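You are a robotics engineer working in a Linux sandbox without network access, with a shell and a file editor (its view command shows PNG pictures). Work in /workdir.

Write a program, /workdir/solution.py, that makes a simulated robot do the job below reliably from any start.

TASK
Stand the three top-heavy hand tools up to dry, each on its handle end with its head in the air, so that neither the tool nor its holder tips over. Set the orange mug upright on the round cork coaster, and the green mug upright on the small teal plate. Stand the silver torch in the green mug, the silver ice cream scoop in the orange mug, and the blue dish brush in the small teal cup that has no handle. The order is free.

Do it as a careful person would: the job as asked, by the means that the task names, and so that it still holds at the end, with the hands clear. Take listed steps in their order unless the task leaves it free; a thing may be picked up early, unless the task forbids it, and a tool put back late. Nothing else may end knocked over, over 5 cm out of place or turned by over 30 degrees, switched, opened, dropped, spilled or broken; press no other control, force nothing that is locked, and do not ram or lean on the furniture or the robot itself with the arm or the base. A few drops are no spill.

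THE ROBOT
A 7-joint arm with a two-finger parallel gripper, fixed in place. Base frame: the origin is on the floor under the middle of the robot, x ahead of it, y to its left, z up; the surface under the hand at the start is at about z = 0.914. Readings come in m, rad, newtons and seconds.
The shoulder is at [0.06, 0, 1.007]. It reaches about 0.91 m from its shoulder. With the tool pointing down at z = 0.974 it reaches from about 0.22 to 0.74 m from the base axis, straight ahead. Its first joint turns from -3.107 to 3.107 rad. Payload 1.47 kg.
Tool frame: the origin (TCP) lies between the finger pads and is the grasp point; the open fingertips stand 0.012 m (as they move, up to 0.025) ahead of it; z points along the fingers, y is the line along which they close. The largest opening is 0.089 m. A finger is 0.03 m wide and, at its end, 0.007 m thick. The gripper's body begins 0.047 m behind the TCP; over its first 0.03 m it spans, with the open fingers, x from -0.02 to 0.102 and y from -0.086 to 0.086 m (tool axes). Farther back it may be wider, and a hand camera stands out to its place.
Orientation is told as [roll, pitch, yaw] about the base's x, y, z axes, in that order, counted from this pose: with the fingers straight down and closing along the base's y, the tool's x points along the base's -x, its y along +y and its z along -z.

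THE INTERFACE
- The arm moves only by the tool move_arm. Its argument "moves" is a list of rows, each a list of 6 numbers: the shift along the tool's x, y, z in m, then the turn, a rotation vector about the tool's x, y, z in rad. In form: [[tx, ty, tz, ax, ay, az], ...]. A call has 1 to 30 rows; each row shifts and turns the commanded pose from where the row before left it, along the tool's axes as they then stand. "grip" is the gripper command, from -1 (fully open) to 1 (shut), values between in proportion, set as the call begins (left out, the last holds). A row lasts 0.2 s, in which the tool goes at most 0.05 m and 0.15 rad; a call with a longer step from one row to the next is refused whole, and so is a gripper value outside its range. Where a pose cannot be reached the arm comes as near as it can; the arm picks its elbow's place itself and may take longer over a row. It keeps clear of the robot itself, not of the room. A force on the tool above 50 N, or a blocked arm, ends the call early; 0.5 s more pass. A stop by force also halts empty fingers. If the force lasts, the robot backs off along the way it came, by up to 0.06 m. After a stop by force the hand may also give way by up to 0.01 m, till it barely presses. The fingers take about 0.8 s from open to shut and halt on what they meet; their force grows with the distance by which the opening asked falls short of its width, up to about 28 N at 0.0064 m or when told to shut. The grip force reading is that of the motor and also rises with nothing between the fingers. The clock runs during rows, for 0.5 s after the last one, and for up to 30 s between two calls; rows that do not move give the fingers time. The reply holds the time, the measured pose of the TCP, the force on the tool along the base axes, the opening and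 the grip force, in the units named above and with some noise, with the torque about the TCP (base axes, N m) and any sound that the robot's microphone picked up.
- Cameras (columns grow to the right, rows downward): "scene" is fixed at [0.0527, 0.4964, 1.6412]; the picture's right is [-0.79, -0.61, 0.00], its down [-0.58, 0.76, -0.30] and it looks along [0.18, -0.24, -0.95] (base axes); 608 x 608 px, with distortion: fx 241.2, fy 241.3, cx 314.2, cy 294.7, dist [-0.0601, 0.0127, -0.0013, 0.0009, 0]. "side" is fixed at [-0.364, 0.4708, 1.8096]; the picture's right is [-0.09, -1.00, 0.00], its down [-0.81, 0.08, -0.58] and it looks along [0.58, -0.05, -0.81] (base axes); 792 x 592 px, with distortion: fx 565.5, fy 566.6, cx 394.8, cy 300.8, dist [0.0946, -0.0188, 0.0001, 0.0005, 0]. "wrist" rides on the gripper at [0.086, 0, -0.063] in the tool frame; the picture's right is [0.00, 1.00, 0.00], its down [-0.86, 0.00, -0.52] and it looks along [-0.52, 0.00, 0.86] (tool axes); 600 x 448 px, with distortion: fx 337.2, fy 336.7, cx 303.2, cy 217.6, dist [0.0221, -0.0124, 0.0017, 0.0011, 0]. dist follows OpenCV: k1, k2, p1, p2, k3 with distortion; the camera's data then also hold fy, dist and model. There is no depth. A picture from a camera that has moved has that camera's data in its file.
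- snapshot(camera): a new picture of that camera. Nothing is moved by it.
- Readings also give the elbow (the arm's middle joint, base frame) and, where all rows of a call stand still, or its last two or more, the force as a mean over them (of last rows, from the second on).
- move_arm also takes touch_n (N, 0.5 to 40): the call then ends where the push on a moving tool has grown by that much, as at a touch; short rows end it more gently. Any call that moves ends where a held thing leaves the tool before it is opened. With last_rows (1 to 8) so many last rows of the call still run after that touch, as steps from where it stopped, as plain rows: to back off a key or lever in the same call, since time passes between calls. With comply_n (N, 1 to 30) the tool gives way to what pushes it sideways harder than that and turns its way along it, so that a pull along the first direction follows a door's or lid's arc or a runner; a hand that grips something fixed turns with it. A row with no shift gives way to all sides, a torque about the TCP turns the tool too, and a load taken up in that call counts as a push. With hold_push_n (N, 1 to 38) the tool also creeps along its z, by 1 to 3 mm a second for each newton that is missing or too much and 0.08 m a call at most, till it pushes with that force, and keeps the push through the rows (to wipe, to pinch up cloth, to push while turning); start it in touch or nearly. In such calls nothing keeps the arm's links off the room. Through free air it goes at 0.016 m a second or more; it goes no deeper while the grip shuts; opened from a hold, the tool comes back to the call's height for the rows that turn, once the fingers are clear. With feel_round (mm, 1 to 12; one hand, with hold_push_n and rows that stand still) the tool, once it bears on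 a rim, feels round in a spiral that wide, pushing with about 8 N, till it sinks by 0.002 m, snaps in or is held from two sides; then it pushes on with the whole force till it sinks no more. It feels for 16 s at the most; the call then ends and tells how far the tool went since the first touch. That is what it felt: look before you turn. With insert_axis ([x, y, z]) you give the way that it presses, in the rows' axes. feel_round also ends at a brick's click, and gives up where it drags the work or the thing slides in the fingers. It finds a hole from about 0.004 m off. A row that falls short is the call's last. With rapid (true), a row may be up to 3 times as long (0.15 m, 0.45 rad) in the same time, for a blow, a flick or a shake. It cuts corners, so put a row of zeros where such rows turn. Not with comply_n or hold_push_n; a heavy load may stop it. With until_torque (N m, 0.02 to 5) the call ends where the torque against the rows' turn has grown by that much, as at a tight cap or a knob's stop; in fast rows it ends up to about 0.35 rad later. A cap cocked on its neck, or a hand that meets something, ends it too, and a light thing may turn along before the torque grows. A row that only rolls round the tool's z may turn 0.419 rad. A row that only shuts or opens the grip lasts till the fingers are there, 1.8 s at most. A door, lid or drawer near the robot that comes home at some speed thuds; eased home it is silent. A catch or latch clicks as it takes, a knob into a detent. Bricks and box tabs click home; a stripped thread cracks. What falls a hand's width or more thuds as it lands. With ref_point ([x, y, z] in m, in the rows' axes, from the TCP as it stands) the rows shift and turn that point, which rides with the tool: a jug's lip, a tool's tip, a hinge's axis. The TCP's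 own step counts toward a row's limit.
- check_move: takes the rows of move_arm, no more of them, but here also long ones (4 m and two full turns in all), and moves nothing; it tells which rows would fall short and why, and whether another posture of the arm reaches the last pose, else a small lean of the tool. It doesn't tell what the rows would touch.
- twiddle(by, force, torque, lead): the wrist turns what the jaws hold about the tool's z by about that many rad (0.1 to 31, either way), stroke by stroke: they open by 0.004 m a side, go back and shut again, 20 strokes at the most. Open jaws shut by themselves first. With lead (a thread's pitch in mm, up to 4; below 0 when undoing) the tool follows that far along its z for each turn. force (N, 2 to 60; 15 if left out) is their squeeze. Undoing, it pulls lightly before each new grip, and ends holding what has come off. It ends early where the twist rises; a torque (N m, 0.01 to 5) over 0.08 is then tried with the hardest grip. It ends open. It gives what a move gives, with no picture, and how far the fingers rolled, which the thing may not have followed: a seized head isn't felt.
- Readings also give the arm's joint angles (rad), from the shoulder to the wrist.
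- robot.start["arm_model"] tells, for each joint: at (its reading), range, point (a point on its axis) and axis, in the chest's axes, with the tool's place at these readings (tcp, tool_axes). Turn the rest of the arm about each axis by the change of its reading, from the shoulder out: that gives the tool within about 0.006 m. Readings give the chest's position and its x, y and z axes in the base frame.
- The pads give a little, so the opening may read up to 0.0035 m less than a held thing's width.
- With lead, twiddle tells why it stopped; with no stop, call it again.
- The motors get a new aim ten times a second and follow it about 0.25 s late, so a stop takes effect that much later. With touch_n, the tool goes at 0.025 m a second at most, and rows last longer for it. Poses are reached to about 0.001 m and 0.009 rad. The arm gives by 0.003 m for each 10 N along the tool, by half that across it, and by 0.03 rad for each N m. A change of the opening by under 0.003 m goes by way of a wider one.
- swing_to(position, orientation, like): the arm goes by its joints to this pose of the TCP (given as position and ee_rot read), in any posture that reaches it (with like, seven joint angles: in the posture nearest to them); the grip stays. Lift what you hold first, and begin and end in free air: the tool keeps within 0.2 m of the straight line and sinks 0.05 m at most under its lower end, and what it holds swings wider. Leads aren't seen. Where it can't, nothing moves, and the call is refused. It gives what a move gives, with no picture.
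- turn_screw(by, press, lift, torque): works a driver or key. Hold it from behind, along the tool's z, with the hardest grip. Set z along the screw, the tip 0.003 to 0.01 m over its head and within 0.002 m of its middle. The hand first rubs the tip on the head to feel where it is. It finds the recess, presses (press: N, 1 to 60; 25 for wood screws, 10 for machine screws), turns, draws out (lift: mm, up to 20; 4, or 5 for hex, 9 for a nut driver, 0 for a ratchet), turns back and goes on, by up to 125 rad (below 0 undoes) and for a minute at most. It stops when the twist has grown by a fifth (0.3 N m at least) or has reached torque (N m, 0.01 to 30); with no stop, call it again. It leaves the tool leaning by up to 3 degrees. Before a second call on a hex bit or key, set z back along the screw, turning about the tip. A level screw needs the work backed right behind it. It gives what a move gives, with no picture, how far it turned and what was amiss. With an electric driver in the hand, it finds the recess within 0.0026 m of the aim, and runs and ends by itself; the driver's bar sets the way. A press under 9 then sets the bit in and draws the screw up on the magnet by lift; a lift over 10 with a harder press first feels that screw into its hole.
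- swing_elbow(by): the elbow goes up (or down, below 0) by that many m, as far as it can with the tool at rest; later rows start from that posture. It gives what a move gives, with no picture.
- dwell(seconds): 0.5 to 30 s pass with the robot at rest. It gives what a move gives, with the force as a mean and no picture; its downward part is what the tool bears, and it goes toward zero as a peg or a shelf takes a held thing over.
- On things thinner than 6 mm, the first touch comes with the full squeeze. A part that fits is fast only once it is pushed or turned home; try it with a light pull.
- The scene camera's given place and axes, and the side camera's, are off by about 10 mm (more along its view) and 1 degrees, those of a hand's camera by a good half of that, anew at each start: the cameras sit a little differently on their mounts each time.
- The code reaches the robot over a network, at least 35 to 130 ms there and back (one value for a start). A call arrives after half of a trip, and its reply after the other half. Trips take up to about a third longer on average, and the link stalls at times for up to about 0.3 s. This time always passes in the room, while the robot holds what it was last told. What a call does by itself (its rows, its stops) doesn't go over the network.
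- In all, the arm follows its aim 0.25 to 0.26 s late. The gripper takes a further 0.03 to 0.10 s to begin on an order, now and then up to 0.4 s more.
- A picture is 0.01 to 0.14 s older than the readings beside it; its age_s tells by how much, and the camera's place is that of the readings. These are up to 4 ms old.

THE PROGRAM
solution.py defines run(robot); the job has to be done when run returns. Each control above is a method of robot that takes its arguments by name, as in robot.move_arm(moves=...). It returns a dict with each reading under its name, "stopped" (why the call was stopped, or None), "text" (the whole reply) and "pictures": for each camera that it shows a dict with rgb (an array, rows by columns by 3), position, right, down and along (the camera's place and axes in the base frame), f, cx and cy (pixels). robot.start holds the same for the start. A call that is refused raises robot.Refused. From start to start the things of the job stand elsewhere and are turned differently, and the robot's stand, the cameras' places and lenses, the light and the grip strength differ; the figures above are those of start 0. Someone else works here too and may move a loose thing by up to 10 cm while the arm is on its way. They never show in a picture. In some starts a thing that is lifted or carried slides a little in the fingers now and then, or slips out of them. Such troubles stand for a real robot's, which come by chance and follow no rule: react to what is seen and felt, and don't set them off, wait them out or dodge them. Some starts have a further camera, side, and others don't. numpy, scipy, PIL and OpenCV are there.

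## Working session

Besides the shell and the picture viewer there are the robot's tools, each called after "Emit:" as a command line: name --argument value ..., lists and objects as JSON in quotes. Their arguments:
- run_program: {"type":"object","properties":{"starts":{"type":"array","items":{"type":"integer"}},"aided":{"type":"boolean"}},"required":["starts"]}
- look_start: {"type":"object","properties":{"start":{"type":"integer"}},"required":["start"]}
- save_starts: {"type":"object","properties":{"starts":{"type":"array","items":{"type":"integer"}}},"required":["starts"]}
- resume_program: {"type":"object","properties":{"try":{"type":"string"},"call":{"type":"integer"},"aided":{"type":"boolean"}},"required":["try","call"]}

Start 0 reads:
clock: 0.0
position: [0.3818, 0.0877, 1.1864]
ee_rot: [0.0, 0.0, 0.0]
contact_force: [1.0, -0.4, 0.3]
ft_torque: [-0.01, -0.01, -0.01]
gripper_width: 0.0887
grip_force: 0.1
joint angles: [1.433, -0.632, -0.691, 1.772, -0.403, 1.861, -2.417]
elbow: [0.0761, -0.1469, 1.2665]
chest position: [0.0, 0.0, 1.007]
chest axes: [[1.0, 0.0004, 0.0], [-0.0004, 1.0, 0.0], [0.0, 0.0, 1.0]]
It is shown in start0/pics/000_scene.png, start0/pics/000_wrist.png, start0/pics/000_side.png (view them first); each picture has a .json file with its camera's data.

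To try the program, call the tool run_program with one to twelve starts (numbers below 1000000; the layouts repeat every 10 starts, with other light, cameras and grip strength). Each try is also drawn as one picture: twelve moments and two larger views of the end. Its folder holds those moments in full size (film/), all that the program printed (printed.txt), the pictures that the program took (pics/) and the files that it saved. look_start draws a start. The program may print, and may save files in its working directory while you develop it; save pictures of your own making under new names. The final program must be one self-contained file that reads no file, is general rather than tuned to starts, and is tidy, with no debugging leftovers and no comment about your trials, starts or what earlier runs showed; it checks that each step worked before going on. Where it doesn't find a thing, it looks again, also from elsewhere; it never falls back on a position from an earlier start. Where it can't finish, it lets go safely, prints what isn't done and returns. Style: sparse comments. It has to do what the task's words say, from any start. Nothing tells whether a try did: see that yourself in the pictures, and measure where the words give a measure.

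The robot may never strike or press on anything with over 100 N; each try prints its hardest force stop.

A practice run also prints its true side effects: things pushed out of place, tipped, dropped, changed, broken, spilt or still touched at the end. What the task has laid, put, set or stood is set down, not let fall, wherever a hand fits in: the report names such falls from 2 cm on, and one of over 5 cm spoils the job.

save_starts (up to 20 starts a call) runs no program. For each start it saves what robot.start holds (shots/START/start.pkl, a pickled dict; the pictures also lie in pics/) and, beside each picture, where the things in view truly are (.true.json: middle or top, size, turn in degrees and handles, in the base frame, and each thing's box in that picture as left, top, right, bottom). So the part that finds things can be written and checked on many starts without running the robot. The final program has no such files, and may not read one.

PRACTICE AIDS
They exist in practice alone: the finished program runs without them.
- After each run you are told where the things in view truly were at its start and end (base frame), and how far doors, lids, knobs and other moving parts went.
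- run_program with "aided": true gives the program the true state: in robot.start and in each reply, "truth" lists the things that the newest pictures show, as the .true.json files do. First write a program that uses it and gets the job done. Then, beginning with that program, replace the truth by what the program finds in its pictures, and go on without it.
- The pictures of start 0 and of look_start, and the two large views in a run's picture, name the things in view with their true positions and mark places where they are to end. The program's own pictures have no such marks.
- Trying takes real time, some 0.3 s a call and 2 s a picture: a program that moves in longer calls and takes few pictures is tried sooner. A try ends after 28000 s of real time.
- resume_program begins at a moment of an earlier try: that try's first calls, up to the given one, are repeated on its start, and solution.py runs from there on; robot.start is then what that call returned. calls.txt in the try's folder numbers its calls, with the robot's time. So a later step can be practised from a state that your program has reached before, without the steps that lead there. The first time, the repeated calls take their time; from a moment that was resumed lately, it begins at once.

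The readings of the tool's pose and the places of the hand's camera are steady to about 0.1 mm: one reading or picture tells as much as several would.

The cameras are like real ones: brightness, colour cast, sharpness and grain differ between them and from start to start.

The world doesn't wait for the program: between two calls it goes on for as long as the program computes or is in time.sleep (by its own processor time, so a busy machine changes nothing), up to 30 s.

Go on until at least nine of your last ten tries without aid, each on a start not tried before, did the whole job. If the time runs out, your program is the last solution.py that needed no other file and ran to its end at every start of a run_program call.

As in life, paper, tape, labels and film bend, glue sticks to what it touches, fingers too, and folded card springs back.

```bash
cd /workdir; ls -laR . | head -50; cat start0/pics/*.json; nproc; free -g; python3 -c "import cv2, scipy, numpy, sys; print(cv2.__version__, scipy.__version__, numpy.__version__, sys.version)"; pip list 2>/dev/null
```

```text
.:
total 16
drwxr-xr-x  4 agent agent 4096 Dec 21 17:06 .
drwxr-xr-x 22 root  root  4096 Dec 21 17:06 ..
drwxr-xr-x  2 agent agent 4096 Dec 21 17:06 pics
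drwxr-xr-x  3 agent agent 4096 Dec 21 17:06 start0

./pics:
total 8
drwxr-xr-x 2 agent agent 4096 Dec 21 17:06 .
drwxr-xr-x 4 agent agent 4096 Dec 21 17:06 ..

./start0:
total 12
drwxr-xr-x 3 agent agent 4096 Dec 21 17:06 .
drwxr-xr-x 4 agent agent 4096 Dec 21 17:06 ..
drwxr-xr-x 2 agent agent 4096 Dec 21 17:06 pics

./start0/pics:
total 1492
drwxr-xr-x 2 agent agent   4096 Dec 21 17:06 .
drwxr-xr-x 3 agent agent   4096 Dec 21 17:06 ..
-rw-r--r-- 1 agent agent    278 Jan  1  1970 000_scene.json
-rw-r--r-- 1 agent agent 508396 Jan  1  1970 000_scene.png
-rw-r--r-- 1 agent agent    276 Jan  1  1970 000_side.json
-rw-r--r-- 1 agent agent 659777 Jan  1  1970 000_side.png
-rw-r--r-- 1 agent agent    273 Jan  1  1970 000_wrist.json
-rw-r--r-- 1 agent agent 330928 Jan  1  1970 000_wrist.png
{"position": [0.0527, 0.4964, 1.6412], "right": [-0.7935, -0.6086, 0.0], "down": [-0.5808, 0.7573, -0.2984], "along": [0.1816, -0.2368, -0.9544], "f": 241.2, "cx": 314.2, "cy": 294.7, "fy": 241.3, "dist": [-0.0601, 0.0127, -0.0013, 0.0009, 0], "model": "radial", "age_s": 0.067}{"position": [-0.364, 0.4708, 1.8096], "right": [-0.093, -0.9957, 0.0], "down": [-0.8084, 0.0755, -0.5838], "along": [0.5813, -0.0543, -0.8119], "f": 565.5, "cx": 394.8, "cy": 300.8, "fy": 566.6, "dist": [0.0946, -0.0188, 0.0001, 0.0005, 0], "model": "radial", "age_s": 0.067}{"position": [0.2947, 0.0878, 1.2488], "right": [-0.0008, 1.0, 0.0003], "down": [0.8562, 0.0006, 0.5167], "along": [0.5167, 0.0007, -0.8562], "f": 337.2, "cx": 303.2, "cy": 217.6, "fy": 336.7, "dist": [0.0221, -0.0124, 0.0017, 0.0011, 0], "model": "radial", "age_s": 0.027}2
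               total        used        free      shared  buff/cache   available
Mem:               3           0           3           0           0           3
Swap:              0           0           0
4.12.0 1.16.1 2.3.5 3.13.15 (main, Aug  5 2026, 12:25:43) [GCC 15.3.0]
```

View /workdir/start0/pics/000_scene.png

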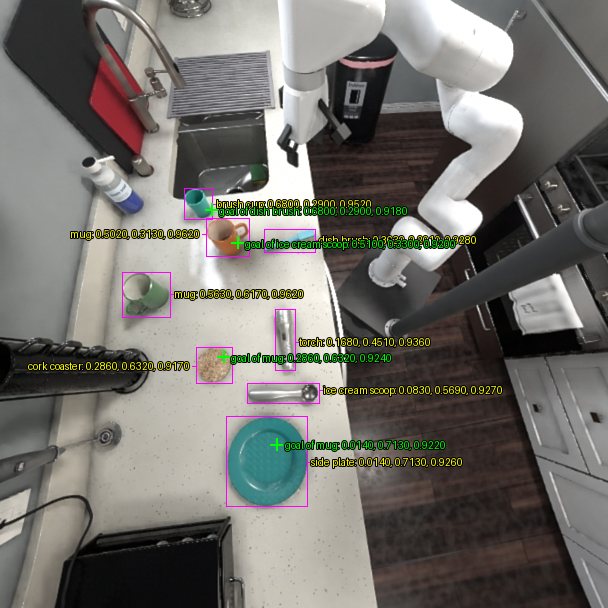

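View /workdir/start0/pics/000_wrist.png

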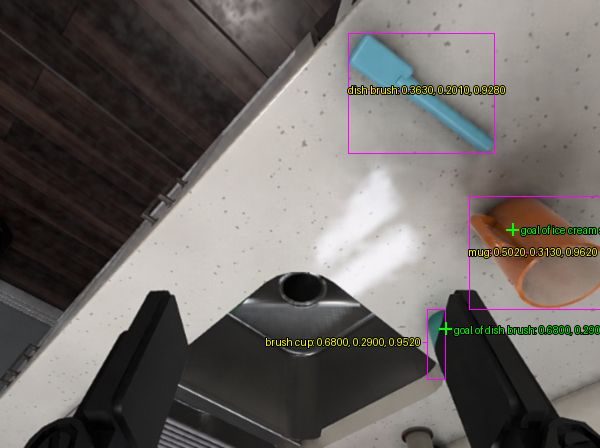

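View /workdir/start0/pics/000_side.png

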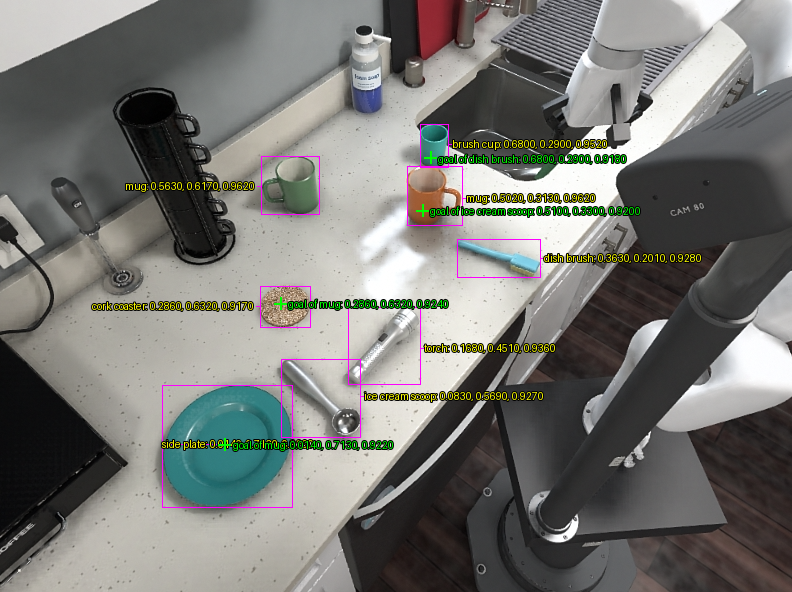

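Emit:
save_starts --starts '[0,1,2,3,4,5,6,7,8,9,10,11,12,13,14,15,16,17,18,19]'

```text
shots/0: start.pkl, pics/000_scene.true.json, pics/000_wrist.true.json, pics/000_side.true.json
shots/1: start.pkl, pics/000_scene.true.json, pics/000_wrist.true.json, pics/000_side.true.json
shots/2: start.pkl, pics/000_scene.true.json, pics/000_wrist.true.json, pics/000_side.true.json
shots/3: start.pkl, pics/000_scene.true.json, pics/000_wrist.true.json, pics/000_side.true.json
shots/4: start.pkl, pics/000_scene.true.json, pics/000_wrist.true.json, pics/000_side.true.json
shots/5: start.pkl, pics/000_scene.true.json, pics/000_wrist.true.json, pics/000_side.true.json
shots/6: start.pkl, pics/000_scene.true.json, pics/000_wrist.true.json, pics/000_side.true.json
shots/7: start.pkl, pics/000_scene.true.json, pics/000_wrist.true.json, pics/000_side.true.json
shots/8: start.pkl, pics/000_scene.true.json, pics/000_wrist.true.json, pics/000_side.true.json
shots/9: start.pkl, pics/000_scene.true.json, pics/000_wrist.true.json, pics/000_side.true.json
shots/10: start.pkl, pics/000_scene.true.json, pics/000_wrist.true.json, pics/000_side.true.json
shots/11: start.pkl, pics/000_scene.true.json, pics/000_wrist.true.json, pics/000_side.true.json
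shots/12: start.pkl, pics/000_scene.true.json, pics/000_wrist.true.json, pics/000_side.true.json
shots/13: start.pkl, pics/000_scene.true.json, pics/000_wrist.true.json, pics/000_side.true.json
shots/14: start.pkl, pics/000_scene.true.json, pics/000_wrist.true.json, pics/000_side.true.json
shots/15: start.pkl, pics/000_scene.true.json, pics/000_wrist.true.json, pics/000_side.true.json
shots/16: start.pkl, pics/000_scene.true.json, pics/000_wrist.true.json, pics/000_side.true.json
shots/17: start.pkl, pics/000_scene.true.json, pics/000_wrist.true.json, pics/000_side.true.json
shots/18: start.pkl, pics/000_scene.true.json, pics/000_wrist.true.json, pics/000_side.true.json
shots/19: start.pkl, pics/000_scene.true.json, pics/000_wrist.true.json, pics/000_side.true.json
```

```bash
cd /workdir; ls -R shots/0 shots/1; cat shots/0/pics/000_scene.true.json; echo; python3 -c "
import pickle
s=pickle.load(open('shots/0/start.pkl','rb'))
for k,v in s.items():
    if k=='pictures':
        for c,p in v.items(): print(c,{a:(b if a!='rgb' else b.shape) for a,b in p.items()})
    else: print(k,':',v)
"; for i in $(seq 0 19); do echo $i $(ls shots/$i/pics); done
```

```text
shots/0:
pics
start.pkl

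shots/0/pics:
000_scene.json
000_scene.png
000_scene.true.json
000_side.json
000_side.png
000_side.true.json
000_wrist.json
000_wrist.png
000_wrist.true.json

shots/1:
pics
start.pkl

shots/1/pics:
000_scene.json
000_scene.png
000_scene.true.json
000_side.json
000_side.png
000_side.true.json
000_wrist.json
000_wrist.png
000_wrist.true.json
{"time_s": 0.0, "things": [{"name": "mug", "centre": [0.502, 0.313, 0.962], "size": [0.119, 0.08, 0.095], "yaw": -113.0, "tilt": 0, "foot_top_z": [0.914, 1.009], "handles": [[0.482, 0.265, 0.968]], "box": [206, 218, 249, 256]}, {"name": "cork coaster", "centre": [0.286, 0.632, 0.917], "size": [0.096, 0.096, 0.007], "yaw": -132.0, "tilt": 0, "foot_top_z": [0.914, 0.921], "box": [196, 347, 232, 383]}, {"name": "mug", "centre": [0.563, 0.617, 0.962], "size": [0.119, 0.08, 0.095], "yaw": 105.0, "tilt": 0, "foot_top_z": [0.914, 1.009], "handles": [[0.55, 0.668, 0.968]], "box": [122, 272, 170, 317]}, {"name": "side plate", "centre": [0.014, 0.713, 0.926], "size": [0.2, 0.2, 0.024], "yaw": -44.0, "tilt": 0, "foot_top_z": [0.914, 0.938], "box": [226, 416, 307, 506]}, {"name": "torch", "centre": [0.168, 0.451, 0.936], "size": [0.167, 0.044, 0.044], "yaw": -45.0, "tilt": 0, "foot_top_z": [0.914, 0.958], "handles": [[0.151, 0.467, 0.932]], "box": [275, 309, 295, 370]}, {"name": "dish brush", "centre": [0.363, 0.201, 0.928], "size": [0.17, 0.028, 0.029], "yaw": -123.0, "tilt": 0, "foot_top_z": [0.914, 0.943], "box": [264, 229, 315, 252]}, {"name": "brush cup", "top": [0.68, 0.29, 0.918], "size": [0.038, 0.038], "yaw": -20.0}, {"name": "ice cream scoop", "centre": [0.083, 0.569, 0.927], "size": [0.19, 0.048, 0.026], "yaw": -140.0, "tilt": 0, "foot_top_z": [0.914, 0.94], "handles": [[0.116, 0.596, 0.927]], "box": [247, 383, 319, 403]}, {"name": "mug",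 "top": [0.51, 0.33, 0.92], "size": [0.053, 0.053], "yaw": -113.0}, {"name": "brush cup", "centre": [0.68, 0.29, 0.952], "size": [0.064, 0.061, 0.075], "yaw": -20.0, "tilt": 0, "foot_top_z": [0.914, 0.989], "box": [184, 188, 212, 219]}]}
stopped : None
text : clock: 0.0
position: [0.3818, 0.0877, 1.1864]
ee_rot: [0.0, 0.0, 0.0]
contact_force: [1.0, -0.4, 0.3]
ft_torque: [-0.01, -0.01, -0.01]
gripper_width: 0.0887
grip_force: 0.1
joint angles: [1.433, -0.632, -0.691, 1.772, -0.403, 1.861, -2.417]
elbow: [0.0761, -0.1469, 1.2665]
chest position: [0.0, 0.0, 1.007]
chest axes: [[1.0, 0.0004, 0.0], [-0.0004, 1.0, 0.0], [0.0, 0.0, 1.0]]
clock : 0.0
position : [0.3818, 0.0877, 1.1864]
ee_rot : [0.0, 0.0, 0.0]
contact_force : [1.0, -0.4, 0.3]
ft_torque : [-0.01, -0.01, -0.01]
gripper_width : 0.0887
grip_force : 0.1
joint angles : [1.433, -0.632, -0.691, 1.772, -0.403, 1.861, -2.417]
elbow : [0.0761, -0.1469, 1.2665]
chest position : [0.0, 0.0, 1.007]
chest axes : [[1.0, 0.0004, 0.0], [-0.0004, 1.0, 0.0], [0.0, 0.0, 1.0]]
scene {'position': array([0.0527, 0.4964, 1.6412]), 'right': array([-0.7935, -0.6086,  0.    ]), 'down': array([-0.5808,  0.7573, -0.2984]), 'along': array([ 0.1816, -0.2368, -0.9544]), 'f': 241.2, 'cx': 314.2, 'cy': 294.7, 'fy': 241.3, 'dist': array([-0.0601,  0.0127, -0.0013,  0.0009,  0.    ]), 'model': 'radial', 'age_s': 0.067, 'rgb': (608, 608, 3)}
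wrist {'position': array([0.2947, 0.0878, 1.2488]), 'right': array([-8.e-04,  1.e+00,  3.e-04]), 'down': array([8.562e-01, 6.000e-04, 5.167e-01]), 'along': array([ 5.167e-01,  7.000e-04, -8.562e-01]), 'f': 337.2, 'cx': 303.2, 'cy': 217.6, 'fy': 336.7, 'dist': array([ 0.0221, -0.0124,  0.0017,  0.0011,  0.    ]), 'model': 'radial', 'age_s': 0.027, 'rgb': (448, 600, 3)}
side {'position': array([-0.364 ,  0.4708,  1.8096]), 'right': array([-0.093 , -0.9957,  0.    ]), 'down': array([-0.8084,  0.0755, -0.5838]), 'along': array([ 0.5813, -0.0543, -0.8119]), 'f': 565.5, 'cx': 394.8, 'cy': 300.8, 'fy': 566.6, 'dist': array([ 0.0946, -0.0188,  0.0001,  0.0005,  0.    ]), 'model': 'radial', 'age_s': 0.067, 'rgb': (592, 792, 3)}
arm_model : {'at': [1.43344, -0.63251, -0.69115, 1.77203, -0.40387, 1.85982, -2.41798], 'range': [[-3.05433, 3.05433], [-2.02458, 2.05949], [-3.05433, 3.05433], [-0.05236, 3.15905], [-3.05433, 3.05433], [-1.65806, 3.10669], [-3.05433, 3.05433]], 'point': [[0.06, 0.0, 0.0], [0.06, 0.0, 0.0], [0.0363, -0.1716, 0.2363], [0.0739, -0.1438, 0.2602], [0.3248, 0.0373, 0.4262], [0.3248, 0.0373, 0.4262], [0.3818, 0.0876, 0.3292]], 'axis': [[0.0, 0.0, 1.0], [-0.9906, 0.137, 0.0], [-0.081, -0.5855, 0.8066], [-0.6929, 0.6148, 0.3768], [0.7182, 0.6347, 0.285], [-0.6622, 0.7493, 0.0001], [-0.0001, 0.0001, -1.0]], 'slides': [False, False, False, False, False, False, False], 'tcp': [0.3818, 0.0876, 0.1794], 'tool_axes': [[-1.0, -0.0003, 0.0001], [-0.0003, 1.0, 0.0001], [-0.0001, 0.0001, -1.0]]}
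0 000_scene.json 000_scene.png 000_scene.true.json 000_side.json 000_side.png 000_side.true.json 000_wrist.json 000_wrist.png 000_wrist.true.json
1 000_scene.json 000_scene.png 000_scene.true.json 000_side.json 000_side.png 000_side.true.json 000_wrist.json 000_wrist.png 000_wrist.true.json
2 000_scene.json 000_scene.png 000_scene.true.json 000_side.json 000_side.png 000_side.true.json 000_wrist.json 000_wrist.png 000_wrist.true.json
3 000_scene.json 000_scene.png 000_scene.true.json 000_side.json 000_side.png 000_side.true.json 000_wrist.json 000_wrist.png 000_wrist.true.json
4 000_scene.json 000_scene.png 000_scene.true.json 000_side.json 000_side.png 000_side.true.json 000_wrist.json 000_wrist.png 000_wrist.true.json
5 000_scene.json 000_scene.png 000_scene.true.json 000_side.json 000_side.png 000_side.true.json 000_wrist.json 000_wrist.png 000_wrist.true.json
6 000_scene.json 000_scene.png 000_scene.true.json 000_side.json 000_side.png 000_side.true.json 000_wrist.json 000_wrist.png 000_wrist.true.json
7 000_scene.json 000_scene.png 000_scene.true.json 000_side.json 000_side.png 000_side.true.json 000_wrist.json 000_wrist.png 000_wrist.true.json
8 000_scene.json 000_scene.png 000_scene.true.json 000_side.json 000_side.png 000_side.true.json 000_wrist.json 000_wrist.png 000_wrist.true.json
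9 000_scene.json 000_scene.png 000_scene.true.json 000_side.json 000_side.png 000_side.true.json 000_wrist.json 000_wrist.png 000_wrist.true.json
10 000_scene.json 000_scene.png 000_scene.true.json 000_side.json 000_side.png 000_side.true.json 000_wrist.json 000_wrist.png 000_wrist.true.json
11 000_scene.json 000_scene.png 000_scene.true.json 000_side.json 000_side.png 000_side.true.json 000_wrist.json 000_wrist.png 000_wrist.true.json
12 000_scene.json 000_scene.png 000_scene.true.json 000_side.json 000_side.png 000_side.true.json 000_wrist.json 000_wrist.png 000_wrist.true.json
13 000_scene.json 000_scene.png 000_scene.true.json 000_side.json 000_side.png 000_side.true.json 000_wrist.json 000_wrist.png 000_wrist.true.json
14 000_scene.json 000_scene.png 000_scene.true.json 000_side.json 000_side.png 000_side.true.json 000_wrist.json 000_wrist.png 000_wrist.true.json
15 000_scene.json 000_scene.png 000_scene.true.json 000_side.json 000_side.png 000_side.true.json 000_wrist.json 000_wrist.png 000_wrist.true.json
16 000_scene.json 000_scene.png 000_scene.true.json 000_side.json 000_side.png 000_side.true.json 000_wrist.json 000_wrist.png 000_wrist.true.json
17 000_scene.json 000_scene.png 000_scene.true.json 000_side.json 000_side.png 000_side.true.json 000_wrist.json 000_wrist.png 000_wrist.true.json
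18 000_scene.json 000_scene.png 000_scene.true.json 000_side.json 000_side.png 000_side.true.json 000_wrist.json 000_wrist.png 000_wrist.true.json
19 000_scene.json 000_scene.png 000_scene.true.json 000_side.json 000_side.png 000_side.true.json 000_wrist.json 000_wrist.png 000_wrist.true.json
```

```bash
cd /workdir; cat > dump.py <<'E'
import pickle, json, sys
for i in range(20):
    s=pickle.load(open(f'shots/{i}/start.pkl','rb'))
    print('---',i,s['position'],s['ee_rot'],s['joint angles'],s['chest position'],s['chest axes'][0])
    for c,p in s['pictures'].items(): print('   ',c,p['rgb'].shape,p['position'],p['along'],p['f'])
    seen={}
    for c in s['pictures']:
        for t in json.load(open(f'shots/{i}/pics/000_{c}.true.json'))['things']:
            if 'centre' in t: seen[(t['name'],tuple(t['centre']))]=t
    if i<12:
      for k in sorted(seen):
        t=seen[k]; print('      ',t['name'],t['centre'],t['size'],t['yaw'],t['tilt'],t['foot_top_z'],t.get('handles',''))
E
python3 dump.py
```

```text
--- 0 [0.3818, 0.0877, 1.1864] [0.0, 0.0, 0.0] [1.433, -0.632, -0.691, 1.772, -0.403, 1.861, -2.417] [0.0, 0.0, 1.007] [1.0, 0.0004, 0.0]
    scene (608, 608, 3) [0.0527 0.4964 1.6412] [ 0.1816 -0.2368 -0.9544] 241.2
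    wrist (448, 600, 3) [0.2947 0.0878 1.2488] [ 5.167e-01  7.000e-04 -8.562e-01] 337.2
    side (592, 792, 3) [-0.364   0.4708  1.8096] [ 0.5813 -0.0543 -0.8119] 565.5
       brush cup [0.68, 0.29, 0.952] [0.064, 0.061, 0.075] -20.0 0 [0.914, 0.989] 
       cork coaster [0.286, 0.632, 0.917] [0.096, 0.096, 0.007] -132.0 0 [0.914, 0.921] 
       dish brush [0.363, 0.201, 0.928] [0.17, 0.028, 0.029] -123.0 0 [0.914, 0.943] 
       ice cream scoop [0.083, 0.569, 0.927] [0.19, 0.048, 0.026] -140.0 0 [0.914, 0.94] [[0.116, 0.596, 0.927]]
       mug [0.502, 0.313, 0.962] [0.119, 0.08, 0.095] -113.0 0 [0.914, 1.009] [[0.482, 0.265, 0.968]]
       mug [0.563, 0.617, 0.962] [0.119, 0.08, 0.095] 105.0 0 [0.914, 1.009] [[0.55, 0.668, 0.968]]
       side plate [0.014, 0.713, 0.926] [0.2, 0.2, 0.024] -44.0 0 [0.914, 0.938] 
       torch [0.168, 0.451, 0.936] [0.167, 0.044, 0.044] -45.0 0 [0.914, 0.958] [[0.151, 0.467, 0.932]]
--- 1 [0.2942, 0.127, 1.1759] [0.0, 0.0, 0.0] [1.056, -0.675, -0.305, 1.977, -0.195, 1.812, -2.375] [0.0, 0.0001, 1.007] [1.0, 0.0004, 0.0]
    scene (608, 608, 3) [0.0536 0.6447 1.6419] [ 0.2379 -0.3512 -0.9056] 302.8
    wrist (448, 600, 3) [0.2072 0.1265 1.2384] [ 0.5163 -0.0015 -0.8564] 337.2
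    side (592, 792, 3) [-0.5024  0.3047  1.6318] [ 0.7887  0.1555 -0.5948] 785.2
       cork coaster [0.296, 0.581, 0.917] [0.096, 0.096, 0.007] 144.0 0 [0.914, 0.921] 
       dish brush [0.47, 0.423, 0.928] [0.17, 0.028, 0.029] 139.0 0 [0.914, 0.943] Traceback (most recent call last):
  File "/workdir/dump.py", line 12, in <module>
    t=seen[k]; print('      ',t['name'],t['centre'],t['size'],t['yaw'],t['tilt'],t['foot_top_z'],t.get('handles',''))
                                                    ~^^^^^^^^
KeyError: 'size'
```

```bash
cd /workdir; mkdir -p v; python3 -c "
import cv2, numpy as np
for cam,w in (('scene',5),('side',4),('wrist',5)):
  for part in (0,1):
    ims=[cv2.imread(f'shots/{i}/pics/000_{cam}.png') for i in range(part*10,part*10+10)]
    ims=[cv2.resize(a,(500,int(500*ims[0].shape[0]/ims[0].shape[1])),interpolation=cv2.INTER_AREA) for a in ims]
    while len(ims)%4: ims.append(ims[0]*0)
    cv2.imwrite(f'v/m_{cam}{part}.png',np.vstack([np.hstack(ims[r:r+4]) for r in range(0,len(ims),4)]))
"
```

```text
(no output)
```

```bash
cd /workdir; sed -i "s/t\['size'\],t\['yaw'\],t\['tilt'\],t\['foot_top_z'\]/t.get('size'),t.get('yaw'),t.get('tilt'),t.get('foot_top_z')/" dump.py; python3 dump.py
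```

```text
--- 0 [0.3818, 0.0877, 1.1864] [0.0, 0.0, 0.0] [1.433, -0.632, -0.691, 1.772, -0.403, 1.861, -2.417] [0.0, 0.0, 1.007] [1.0, 0.0004, 0.0]
    scene (608, 608, 3) [0.0527 0.4964 1.6412] [ 0.1816 -0.2368 -0.9544] 241.2
    wrist (448, 600, 3) [0.2947 0.0878 1.2488] [ 5.167e-01  7.000e-04 -8.562e-01] 337.2
    side (592, 792, 3) [-0.364   0.4708  1.8096] [ 0.5813 -0.0543 -0.8119] 565.5
       brush cup [0.68, 0.29, 0.952] [0.064, 0.061, 0.075] -20.0 0 [0.914, 0.989] 
       cork coaster [0.286, 0.632, 0.917] [0.096, 0.096, 0.007] -132.0 0 [0.914, 0.921] 
       dish brush [0.363, 0.201, 0.928] [0.17, 0.028, 0.029] -123.0 0 [0.914, 0.943] 
       ice cream scoop [0.083, 0.569, 0.927] [0.19, 0.048, 0.026] -140.0 0 [0.914, 0.94] [[0.116, 0.596, 0.927]]
       mug [0.502, 0.313, 0.962] [0.119, 0.08, 0.095] -113.0 0 [0.914, 1.009] [[0.482, 0.265, 0.968]]
       mug [0.563, 0.617, 0.962] [0.119, 0.08, 0.095] 105.0 0 [0.914, 1.009] [[0.55, 0.668, 0.968]]
       side plate [0.014, 0.713, 0.926] [0.2, 0.2, 0.024] -44.0 0 [0.914, 0.938] 
       torch [0.168, 0.451, 0.936] [0.167, 0.044, 0.044] -45.0 0 [0.914, 0.958] [[0.151, 0.467, 0.932]]
--- 1 [0.2942, 0.127, 1.1759] [0.0, 0.0, 0.0] [1.056, -0.675, -0.305, 1.977, -0.195, 1.812, -2.375] [0.0, 0.0001, 1.007] [1.0, 0.0004, 0.0]
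    scene (608, 608, 3) [0.0536 0.6447 1.6419] [ 0.2379 -0.3512 -0.9056] 302.8
    wrist (448, 600, 3) [0.2072 0.1265 1.2384] [ 0.5163 -0.0015 -0.8564] 337.2
    side (592, 792, 3) [-0.5024  0.3047  1.6318] [ 0.7887  0.1555 -0.5948] 785.2
       cork coaster [0.296, 0.581, 0.917] [0.096, 0.096, 0.007] 144.0 0 [0.914, 0.921] 
       dish brush [0.47, 0.423, 0.928] [0.17, 0.028, 0.029] 139.0 0 [0.914, 0.943] 
       dishwasher power button [0.25, 0.191, 0.842] None None None None [[0.248, 0.189, 0.842]]
       dishwasher start button [0.285, 0.155, 0.842] None None None None [[0.283, 0.154, 0.842]]
       ice cream scoop [0.097, 0.532, 0.927] [0.19, 0.048, 0.026] -45.0 0 [0.914, 0.94] [[0.067, 0.562, 0.927]]
       mug [0.317, 0.397, 0.962] [0.119, 0.08, 0.095] 154.0 0 [0.914, 1.009] [[0.27, 0.421, 0.968]]
       mug [0.581, 0.467, 0.962] [0.119, 0.08, 0.095] 60.0 0 [0.914, 1.009] [[0.608, 0.512, 0.968]]
       side plate [0.092, 0.714, 0.926] [0.2, 0.2, 0.024] -45.0 0 [0.914, 0.938] 
       torch [0.12, 0.446, 0.936] [0.167, 0.044, 0.044] -45.0 0 [0.914, 0.958] [[0.103, 0.461, 0.932]]
--- 2 [0.3868, 0.254, 1.2101] [0.0, 0.0, 0.0] [0.644, -0.103, 0.016, 1.447, 0.002, 1.799, -2.482] [-0.0001, -0.0, 1.007] [1.0, 0.0, 0.0]
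    scene (608, 608, 3) [ 0.4026 -0.4913  1.6434] [ 0.1695  0.5729 -0.8019] 282.2
    wrist (448, 600, 3) [0.3008 0.2533 1.2727] [ 5.161e-01 -1.000e-04 -8.566e-01] 337.2
    side (592, 792, 3) [0.2417 1.0666 1.5737] [ 0.1326 -0.78   -0.6115] 571.1
       cork coaster [0.525, 0.224, 0.917] [0.096, 0.096, 0.007] -94.0 0 [0.914, 0.921] 
       dish brush [0.387, -0.132, 0.928] [0.17, 0.028, 0.029] 77.0 0 [0.914, 0.943] 
       ice cream scoop [0.451, 0.331, 0.927] [0.19, 0.048, 0.026] -175.0 0 [0.914, 0.94] [[0.493, 0.334, 0.927]]
       mug [0.545, 0.073, 0.962] [0.119, 0.08, 0.095] -52.0 0 [0.914, 1.009] [[0.577, 0.032, 0.968]]
       mug [0.716, 0.093, 0.962] [0.119, 0.08, 0.095] 0.0 0 [0.914, 1.009] [[0.768, 0.093, 0.968]]
       side plate [0.458, 0.566, 0.926] [0.2, 0.2, 0.024] 149.0 0 [0.914, 0.938] 
       torch [0.363, 0.2, 0.936] [0.167, 0.044, 0.044] -90.0 0 [0.914, 0.958] [[0.362, 0.223, 0.932]]
--- 3 [0.4163, 0.0146, 1.2419] [0.0, 0.0, 0.0] [1.55, -0.578, -0.866, 1.443, -0.487, 2.046, -2.608] [-0.0002, 0.0, 1.007] [1.0, 0.0004, 0.0]
    scene (608, 608, 3) [0.2243 0.4965 1.4815] [ 0.2839 -0.2292 -0.9311] 230.0
    wrist (448, 600, 3) [0.3305 0.0137 1.3043] [ 5.184e-01 -3.000e-04 -8.551e-01] 337.2
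    side (592, 792, 3) [ 0.7843 -0.0225  1.7482] [-0.3808  0.3847 -0.8408] 666.1
       brush cup [0.61, 0.216, 0.952] [0.064, 0.061, 0.075] -24.0 0 [0.914, 0.989] 
       cork coaster [0.305, 0.533, 0.917] [0.096, 0.096, 0.007] -39.0 0 [0.914, 0.921] 
       dish brush [0.515, 0.1, 0.928] [0.17, 0.028, 0.029] 159.0 1 [0.911, 0.944] 
       ice cream scoop [0.154, 0.475, 0.927] [0.19, 0.048, 0.026] -45.0 0 [0.914, 0.94] [[0.124, 0.505, 0.927]]
       mug [0.338, 0.383, 0.962] [0.119, 0.08, 0.095] -134.0 0 [0.914, 1.009] [[0.302, 0.345, 0.968]]
       mug [0.587, 0.587, 0.962] [0.119, 0.08, 0.095] -171.0 0 [0.914, 1.009] [[0.535, 0.579, 0.968]]
       side plate [0.148, 0.658, 0.926] [0.2, 0.2, 0.024] -45.0 0 [0.914, 0.938] 
       torch [0.235, 0.252, 0.936] [0.167, 0.044, 0.044] -41.0 0 [0.914, 0.958] [[0.217, 0.267, 0.932]]
--- 4 [0.3028, 0.2736, 1.1656] [0.0, 0.0, 0.0] [0.822, -0.325, 0.017, 1.796, 0.005, 1.67, -2.302] [0.0001, 0.0001, 1.007] [1.0, 0.0, 0.0]
    scene (608, 608, 3) [0.0529 0.4987 1.6408] [ 0.1911 -0.0859 -0.9778] 260.5
    wrist (448, 600, 3) [0.2167 0.2728 1.2284] [ 0.5166  0.002  -0.8562] 337.2
    side (592, 792, 3) [0.8885 0.1764 1.5287] [-0.7373  0.2433 -0.6302] 597.9
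       brush cup [0.564, 0.392, 0.952] [0.064, 0.061, 0.075] -48.0 0 [0.914, 0.989] 
       cork coaster [0.316, 0.551, 0.917] [0.096, 0.096, 0.007] 112.0 0 [0.914, 0.921] 
       dish brush [0.223, 0.242, 0.928] [0.17, 0.028, 0.029] 120.0 0 [0.914, 0.943] 
       ice cream scoop [0.139, 0.49, 0.927] [0.19, 0.048, 0.026] -45.0 0 [0.914, 0.94] [[0.109, 0.52, 0.927]]
       mug [0.395, 0.41, 0.962] [0.119, 0.08, 0.095] 179.0 0 [0.914, 1.009] [[0.343, 0.411, 0.968]]
       mug [0.493, 0.586, 0.962] [0.119, 0.08, 0.095] -178.0 0 [0.914, 1.009] [[0.441, 0.585, 0.968]]
       side plate [0.061, 0.737, 0.926] [0.2, 0.2, 0.024] -32.0 0 [0.914, 0.938] 
       torch [0.086, 0.397, 0.936] [0.167, 0.044, 0.044] 163.0 0 [0.914, 0.958] [[0.108, 0.39, 0.932]]
--- 5 [0.3862, 0.0653, 1.1501] [0.0, 0.0, 0.0] [1.248, -0.648, -0.656, 1.92, -0.382, 1.749, -2.515] [-0.0001, -0.0001, 1.007] [1.0, 0.0004, 0.0]
    scene (608, 608, 3) [0.0548 0.4967 1.6416] [ 0.3164 -0.2191 -0.923 ] 278.0
    wrist (448, 600, 3) [0.3006 0.0653 1.2128] [ 0.5172 -0.0011 -0.8558] 337.2
    side (592, 792, 3) [0.9677 0.1588 1.5192] [-0.7523  0.2292 -0.6177] 607.3
       brush cup [0.577, 0.229, 0.952] [0.064, 0.061, 0.075] -26.0 0 [0.914, 0.989] 
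       cork coaster [0.399, 0.668, 0.917] [0.096, 0.096, 0.007] -39.0 0 [0.914, 0.921] 
       dish brush [0.439, 0.235, 0.928] [0.17, 0.028, 0.029] 44.0 0 [0.914, 0.943] 
       ice cream scoop [0.132, 0.524, 0.927] [0.19, 0.048, 0.026] -45.0 0 [0.914, 0.94] [[0.102, 0.554, 0.927]]
       left tip-out tray [0.555, -0.02, 0.772] None None None None [[0.553, -0.022, 0.853]]
       mug [0.356, 0.446, 0.962] [0.119, 0.08, 0.095] 112.0 0 [0.914, 1.009] [[0.336, 0.494, 0.968]]
       mug [0.52, 0.39, 0.962] [0.119, 0.08, 0.095] -46.0 0 [0.914, 1.009] [[0.557, 0.352, 0.968]]
       side plate [0.126, 0.706, 0.926] [0.2, 0.2, 0.024] -45.0 0 [0.914, 0.938] 
       torch [0.155, 0.438, 0.936] [0.167, 0.044, 0.044] -45.0 0 [0.914, 0.958] [[0.138, 0.454, 0.932]]
--- 6 [0.1778, 0.3763, 1.1743] [0.0, 0.0, 0.0] [1.243, -0.22, 0.021, 1.676, 0.005, 1.688, -1.878] [0.0001, -0.0001, 1.007] [1.0, 0.0, 0.0]
    scene (608, 608, 3) [ 0.3959 -0.4872  1.6486] [-0.2712  0.8478 -0.4557] 288.4
    wrist (448, 600, 3) [0.092  0.3756 1.237 ] [ 5.181e-01 -5.000e-04 -8.553e-01] 337.2
    side (592, 792, 3) [ 0.7267 -0.2148  1.5153] [-0.4537  0.6414 -0.6187] 628.0
       brush cup [0.506, 0.545, 0.952] [0.064, 0.061, 0.075] -46.0 0 [0.914, 0.989] 
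       cork coaster [0.347, 0.575, 0.917] [0.096, 0.096, 0.007] -134.0 0 [0.914, 0.921] 
       dish brush [0.472, 0.195, 0.928] [0.17, 0.028, 0.029] -71.0 0 [0.914, 0.943] 
       ice cream scoop [0.112, 0.517, 0.927] [0.19, 0.048, 0.026] -45.0 0 [0.914, 0.94] [[0.082, 0.547, 0.927]]
       mug [0.391, 0.371, 0.962] [0.119, 0.08, 0.095] 100.0 0 [0.914, 1.009] [[0.381, 0.423, 0.968]]
       mug [0.608, 0.474, 0.962] [0.119, 0.08, 0.095] 158.0 0 [0.914, 1.009] [[0.559, 0.494, 0.968]]
       side plate [0.107, 0.699, 0.926] [0.2, 0.2, 0.024] -45.0 0 [0.914, 0.938] 
       torch [0.127, 0.367, 0.936] [0.167, 0.044, 0.044] 124.0 0 [0.914, 0.958] [[0.14, 0.348, 0.932]]
--- 7 [0.0653, 0.4581, 1.1662] [0.0, 0.0, 0.0] [1.517, -0.01, 0.042, 1.478, 0.0, 1.674, -1.583] [-0.0, 0.0, 1.0068] [1.0, 0.0004, 0.0]
    scene (608, 608, 3) [0.2197 0.4985 1.4805] [-0.016  -0.103  -0.9946] 335.2
    wrist (448, 600, 3) [-0.0217  0.4588  1.2287] [ 5.168e-01 -1.000e-04 -8.562e-01] 337.2
    side (592, 792, 3) [0.7892 0.0679 1.7279] [-0.5412  0.2818 -0.7923] 631.0
       cork coaster [0.254, 0.552, 0.917] [0.096, 0.096, 0.007] 19.0 0 [0.914, 0.921] 
       dish brush [0.35, 0.213, 0.928] [0.17, 0.028, 0.029] 58.0 0 [0.914, 0.943] 
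       ice cream scoop [-0.007, 0.488, 0.927] [0.19, 0.048, 0.026] -46.0 0 [0.914, 0.94] [[-0.037, 0.519, 0.927]]
       mug [0.34, 0.43, 0.962] [0.119, 0.08, 0.095] -31.0 0 [0.914, 1.009] [[0.385, 0.404, 0.968]]
       mug [0.612, 0.42, 0.962] [0.119, 0.08, 0.095] 173.0 0 [0.914, 1.009] [[0.56, 0.426, 0.968]]
       side plate [0.068, 0.677, 0.926] [0.2, 0.2, 0.024] 25.0 0 [0.914, 0.938] 
       torch [0.111, 0.397, 0.936] [0.167, 0.044, 0.044] 43.0 1 [0.913, 0.959] [[0.095, 0.381, 0.931]]
--- 8 [0.3387, 0.2355, 1.205] [0.0, 0.0, 0.0] [0.738, -0.276, -0.028, 1.632, -0.007, 1.785, -2.433] [-0.0001, -0.0001, 1.007] [1.0, 0.0004, 0.0]
    scene (608, 608, 3) [0.2227 0.4989 1.6407] [ 0.1772 -0.0686 -0.9818] 235.6
    wrist (448, 600, 3) [0.2527 0.2361 1.2677] [ 0.5163  0.001  -0.8564] 337.2
    side (592, 792, 3) [-0.5272  0.6492  1.5934] [ 0.7056 -0.2999 -0.6421] 548.6
       brush cup [0.356, 0.34, 0.952] [0.064, 0.061, 0.075] 98.0 0 [0.914, 0.989] 
       cork coaster [0.409, 0.547, 0.917] [0.096, 0.096, 0.007] 167.0 0 [0.914, 0.921] 
       dish brush [0.482, 0.117, 0.928] [0.17, 0.028, 0.029] -4.0 0 [0.914, 0.943] 
       ice cream scoop [0.14, 0.568, 0.927] [0.19, 0.048, 0.026] 35.0 0 [0.914, 0.94] [[0.105, 0.544, 0.927]]
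       mug [0.466, 0.395, 0.962] [0.119, 0.08, 0.095] -56.0 0 [0.914, 1.009] [[0.495, 0.352, 0.968]]
       mug [0.662, 0.497, 0.962] [0.119, 0.08, 0.095] -56.0 0 [0.914, 1.009] [[0.691, 0.453, 0.968]]
       side plate [-0.006, 0.655, 0.926] [0.2, 0.2, 0.024] 130.0 0 [0.914, 0.938] 
       torch [0.153, 0.376, 0.936] [0.167, 0.044, 0.044] -21.0 0 [0.914, 0.958] [[0.131, 0.384, 0.932]]
--- 9 [0.3775, -0.1046, 1.2176] [0.0, 0.0, 0.0] [-1.775, -0.707, 0.759, 1.616, 0.52, 2.023, 2.236] [0.0001, -0.0002, 1.0072] [1.0, -0.0002, 0.0]
    scene (608, 608, 3) [0.2262 0.4959 1.6424] [ 0.4119 -0.2682 -0.8709] 288.5
    wrist (448, 600, 3) [ 0.2909 -0.1053  1.28  ] [ 5.178e-01 -1.000e-04 -8.556e-01] 337.2
    side (592, 792, 3) [ 0.9    -0.5515  1.5753] [-0.448   0.6266 -0.6377] 618.9
       brush cup [0.586, -0.264, 0.952] [0.064, 0.061, 0.075] -134.0 0 [0.914, 0.989] 
       cork coaster [0.684, 0.048, 0.917] [0.096, 0.096, 0.007] 106.0 0 [0.914, 0.921] 
       dish brush [0.411, -0.078, 0.928] [0.17, 0.028, 0.029] -169.0 0 [0.914, 0.943] 
       ice cream scoop [0.445, 0.312, 0.927] [0.19, 0.048, 0.026] -90.0 0 [0.914, 0.94] [[0.445, 0.355, 0.927]]
       mug [0.557, 0.101, 0.962] [0.119, 0.08, 0.095] 74.0 0 [0.914, 1.009] [[0.572, 0.151, 0.968]]
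       mug [0.85, -0.046, 0.962] [0.119, 0.08, 0.095] -6.0 0 [0.914, 1.009] [[0.902, -0.052, 0.968]]
       side plate [0.474, 0.548, 0.926] [0.2, 0.2, 0.024] -82.0 0 [0.914, 0.938] 
       torch [0.4, 0.236, 0.936] [0.167, 0.044, 0.044] -90.0 0 [0.914, 0.958] [[0.399, 0.259, 0.932]]
--- 10 [0.2605, 0.2755, 1.2396] [0.0, 0.0, 0.0] [0.935, -0.293, 0.005, 1.536, 0.002, 1.899, -2.203] [-0.0, 0.0001, 1.0071] [1.0, 0.0004, 0.0]
    scene (608, 608, 3) [ 0.4031 -0.4873  1.6481] [ 0.2087  0.8432 -0.4955] 268.1
    wrist (448, 600, 3) [0.1734 0.2758 1.3018] [ 5.178e-01 -8.000e-04 -8.555e-01] 337.2
    side (592, 792, 3) [-0.3201  0.5126  1.8435] [ 0.5299 -0.0835 -0.8439] 552.0
       cork coaster [0.286, 0.632, 0.917] [0.096, 0.096, 0.007] -132.0 0 [0.914, 0.921] 
       dish brush [0.363, 0.201, 0.928] [0.17, 0.028, 0.029] -123.0 0 [0.914, 0.943] 
       ice cream scoop [0.083, 0.569, 0.927] [0.19, 0.048, 0.026] -140.0 0 [0.914, 0.94] [[0.116, 0.596, 0.927]]
       mug [0.502, 0.313, 0.962] [0.119, 0.08, 0.095] -113.0 0 [0.914, 1.009] [[0.482, 0.265, 0.968]]
       mug [0.563, 0.617, 0.962] [0.119, 0.08, 0.095] 105.0 0 [0.914, 1.009] [[0.55, 0.668, 0.968]]
       side plate [0.014, 0.713, 0.926] [0.2, 0.2, 0.024] -44.0 0 [0.914, 0.938] 
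       torch [0.168, 0.451, 0.936] [0.167, 0.044, 0.044] -45.0 0 [0.914, 0.958] [[0.151, 0.467, 0.932]]
--- 11 [0.0557, 0.3877, 1.2212] [0.0, 0.0, 0.0] [1.576, -0.175, 0.003, 1.484, 0.0, 1.833, -1.56] [0.0, 0.0001, 1.007] [1.0, 0.0, 0.0]
    scene (608, 608, 3) [0.0523 0.645  1.6415] [ 0.1542 -0.3299 -0.9313] 268.0
    wrist (448, 600, 3) [-0.0305  0.3885  1.2837] [ 0.5173 -0.0013 -0.8558] 337.2
    side (592, 792, 3) [0.6799 0.0024 1.8069] [-0.3704  0.3698 -0.8521] 634.4
       cork coaster [0.296, 0.581, 0.917] [0.096, 0.096, 0.007] 144.0 0 [0.914, 0.921] 
       dish brush [0.47, 0.423, 0.928] [0.17, 0.028, 0.029] 138.0 0 [0.914, 0.943] 
       ice cream scoop [0.098, 0.532, 0.927] [0.19, 0.048, 0.026] -45.0 0 [0.914, 0.94] [[0.068, 0.562, 0.927]]
       mug [0.317, 0.397, 0.962] [0.119, 0.08, 0.095] 154.0 0 [0.914, 1.009] [[0.27, 0.42, 0.968]]
       mug [0.581, 0.467, 0.962] [0.119, 0.08, 0.095] 60.0 0 [0.914, 1.009] [[0.608, 0.512, 0.968]]
       side plate [0.092, 0.714, 0.926] [0.2, 0.2, 0.024] -45.0 0 [0.914, 0.938] 
       torch [0.12, 0.445, 0.936] [0.167, 0.044, 0.044] -45.0 0 [0.914, 0.958] [[0.103, 0.461, 0.932]]
--- 12 [0.3758, -0.1107, 1.2379] [0.0, 0.0, 0.0] [-1.77, -0.632, 0.77, 1.524, 0.482, 2.051, 2.272] [-0.0001, 0.0, 1.007] [1.0, -0.0002, 0.0]
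    scene (608, 608, 3) [0.0576 0.4946 1.6437] [ 0.5058 -0.3538 -0.7868] 271.7
    wrist (448, 600, 3) [ 0.2899 -0.1098  1.3006] [ 0.5163  0.0012 -0.8564] 337.2
    side (592, 792, 3) [ 0.9153 -0.5055  1.6282] [-0.4932  0.5156 -0.7007] 584.3
--- 13 [0.1133, 0.4818, 1.1537] [0.0, 0.0, 0.0] [1.456, 0.073, 0.007, 1.415, 0.0, 1.653, -1.681] [0.0001, -0.0002, 1.0071] [1.0, 0.0, 0.0]
    scene (608, 608, 3) [0.2224 0.4989 1.4807] [ 0.1588 -0.0726 -0.9846] 288.3
    wrist (448, 600, 3) [0.0274 0.4807 1.216 ] [ 5.179e-01  5.000e-04 -8.554e-01] 337.2
    side (592, 792, 3) [ 0.7689 -0.0069  1.7678] [-0.4246  0.3311 -0.8426] 613.4
--- 14 [0.3561, 0.0993, 1.2285] [0.0, 0.0, 0.0] [1.447, -0.592, -0.623, 1.641, -0.363, 1.974, -2.381] [0.0001, 0.0, 1.0069] [1.0, 0.0004, 0.0]
    scene (608, 608, 3) [0.0578 0.6483 1.6427] [ 0.5179 -0.1107 -0.8483] 230.0
    wrist (448, 600, 3) [0.2707 0.0994 1.291 ] [ 5.169e-01  3.000e-04 -8.561e-01] 337.2
    side (592, 792, 3) [1.0729 0.0483 1.8289] [-0.68    0.265  -0.6836] 785.2
--- 15 [0.006, 0.3917, 1.1927] [0.0, 0.0, 0.0] [1.695, -0.194, 0.01, 1.593, 0.002, 1.742, -1.436] [0.0002, -0.0001, 1.0068] [1.0, 0.0004, 0.0]
    scene (608, 608, 3) [0.2197 0.4987 1.6405] [-0.0196 -0.0814 -0.9965] 278.8
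    wrist (448, 600, 3) [-0.0809  0.3918  1.2552] [ 5.161e-01 -6.000e-04 -8.566e-01] 337.2
    side (592, 792, 3) [ 0.6363 -0.1902  2.07  ] [-0.2909  0.4232 -0.8581] 785.2
--- 16 [0.049, 0.3886, 1.1882] [0.0, 0.0, 0.0] [1.59, -0.222, 0.009, 1.635, 0.002, 1.73, -1.545] [-0.0001, 0.0001, 1.0069] [1.0, 0.0, 0.0]
    scene (608, 608, 3) [0.0528 0.6454 1.6415] [ 0.1823 -0.3073 -0.934 ] 269.0
    wrist (448, 600, 3) [-0.0376  0.388   1.2507] [ 0.5168 -0.0016 -0.8561] 337.2
    side (592, 792, 3) [ 0.5845 -0.099   1.7444] [-0.3032  0.4838 -0.821 ] 634.7
--- 17 [0.348, 0.3113, 1.1594] [0.0, 0.0, 0.0] [0.808, -0.136, 0.014, 1.635, 0.002, 1.642, -2.32] [-0.0001, -0.0, 1.007] [1.0, 0.0004, 0.0]
    scene (608, 608, 3) [0.052  0.5001 1.6406] [ 0.1353  0.0033 -0.9908] 276.2
    wrist (448, 600, 3) [0.2626 0.3116 1.2222] [ 0.5175  0.0021 -0.8557] 337.2
    side (592, 792, 3) [-0.4217  0.7852  1.7083] [ 0.5714 -0.4005 -0.7163] 571.9
--- 18 [0.4051, 0.2237, 1.2459] [0.0, 0.0, 0.0] [0.559, -0.04, 0.016, 1.258, 0.0, 1.923, -2.567] [-0.0002, -0.0001, 1.007] [1.0, 0.0, 0.0]
    scene (608, 608, 3) [0.2207 0.4962 1.6409] [ 0.0465 -0.2567 -0.9654] 319.6
    wrist (448, 600, 3) [0.3195 0.2238 1.3085] [ 5.168e-01 -7.000e-04 -8.562e-01] 337.2
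    side (592, 792, 3) [-0.422   0.9272  1.5542] [ 0.6142 -0.5201 -0.5935] 565.3
--- 19 [0.3704, -0.2737, 1.1745] [0.002, -0.002, 0.0] [-0.562, -0.157, -0.141, 1.609, -0.021, 1.688, 2.438] [0.0001, -0.0, 1.0069] [1.0, 0.0, 0.0]
    scene (608, 608, 3) [0.2232 0.4932 1.6424] [ 0.2132 -0.45   -0.8672] 272.2
    wrist (448, 600, 3) [ 0.2838 -0.2748  1.237 ] [ 5.169e-01  5.000e-04 -8.560e-01] 337.2
    side (592, 792, 3) [0.4762 1.2512 1.8451] [ 0.0064 -0.758  -0.6523] 785.2
```

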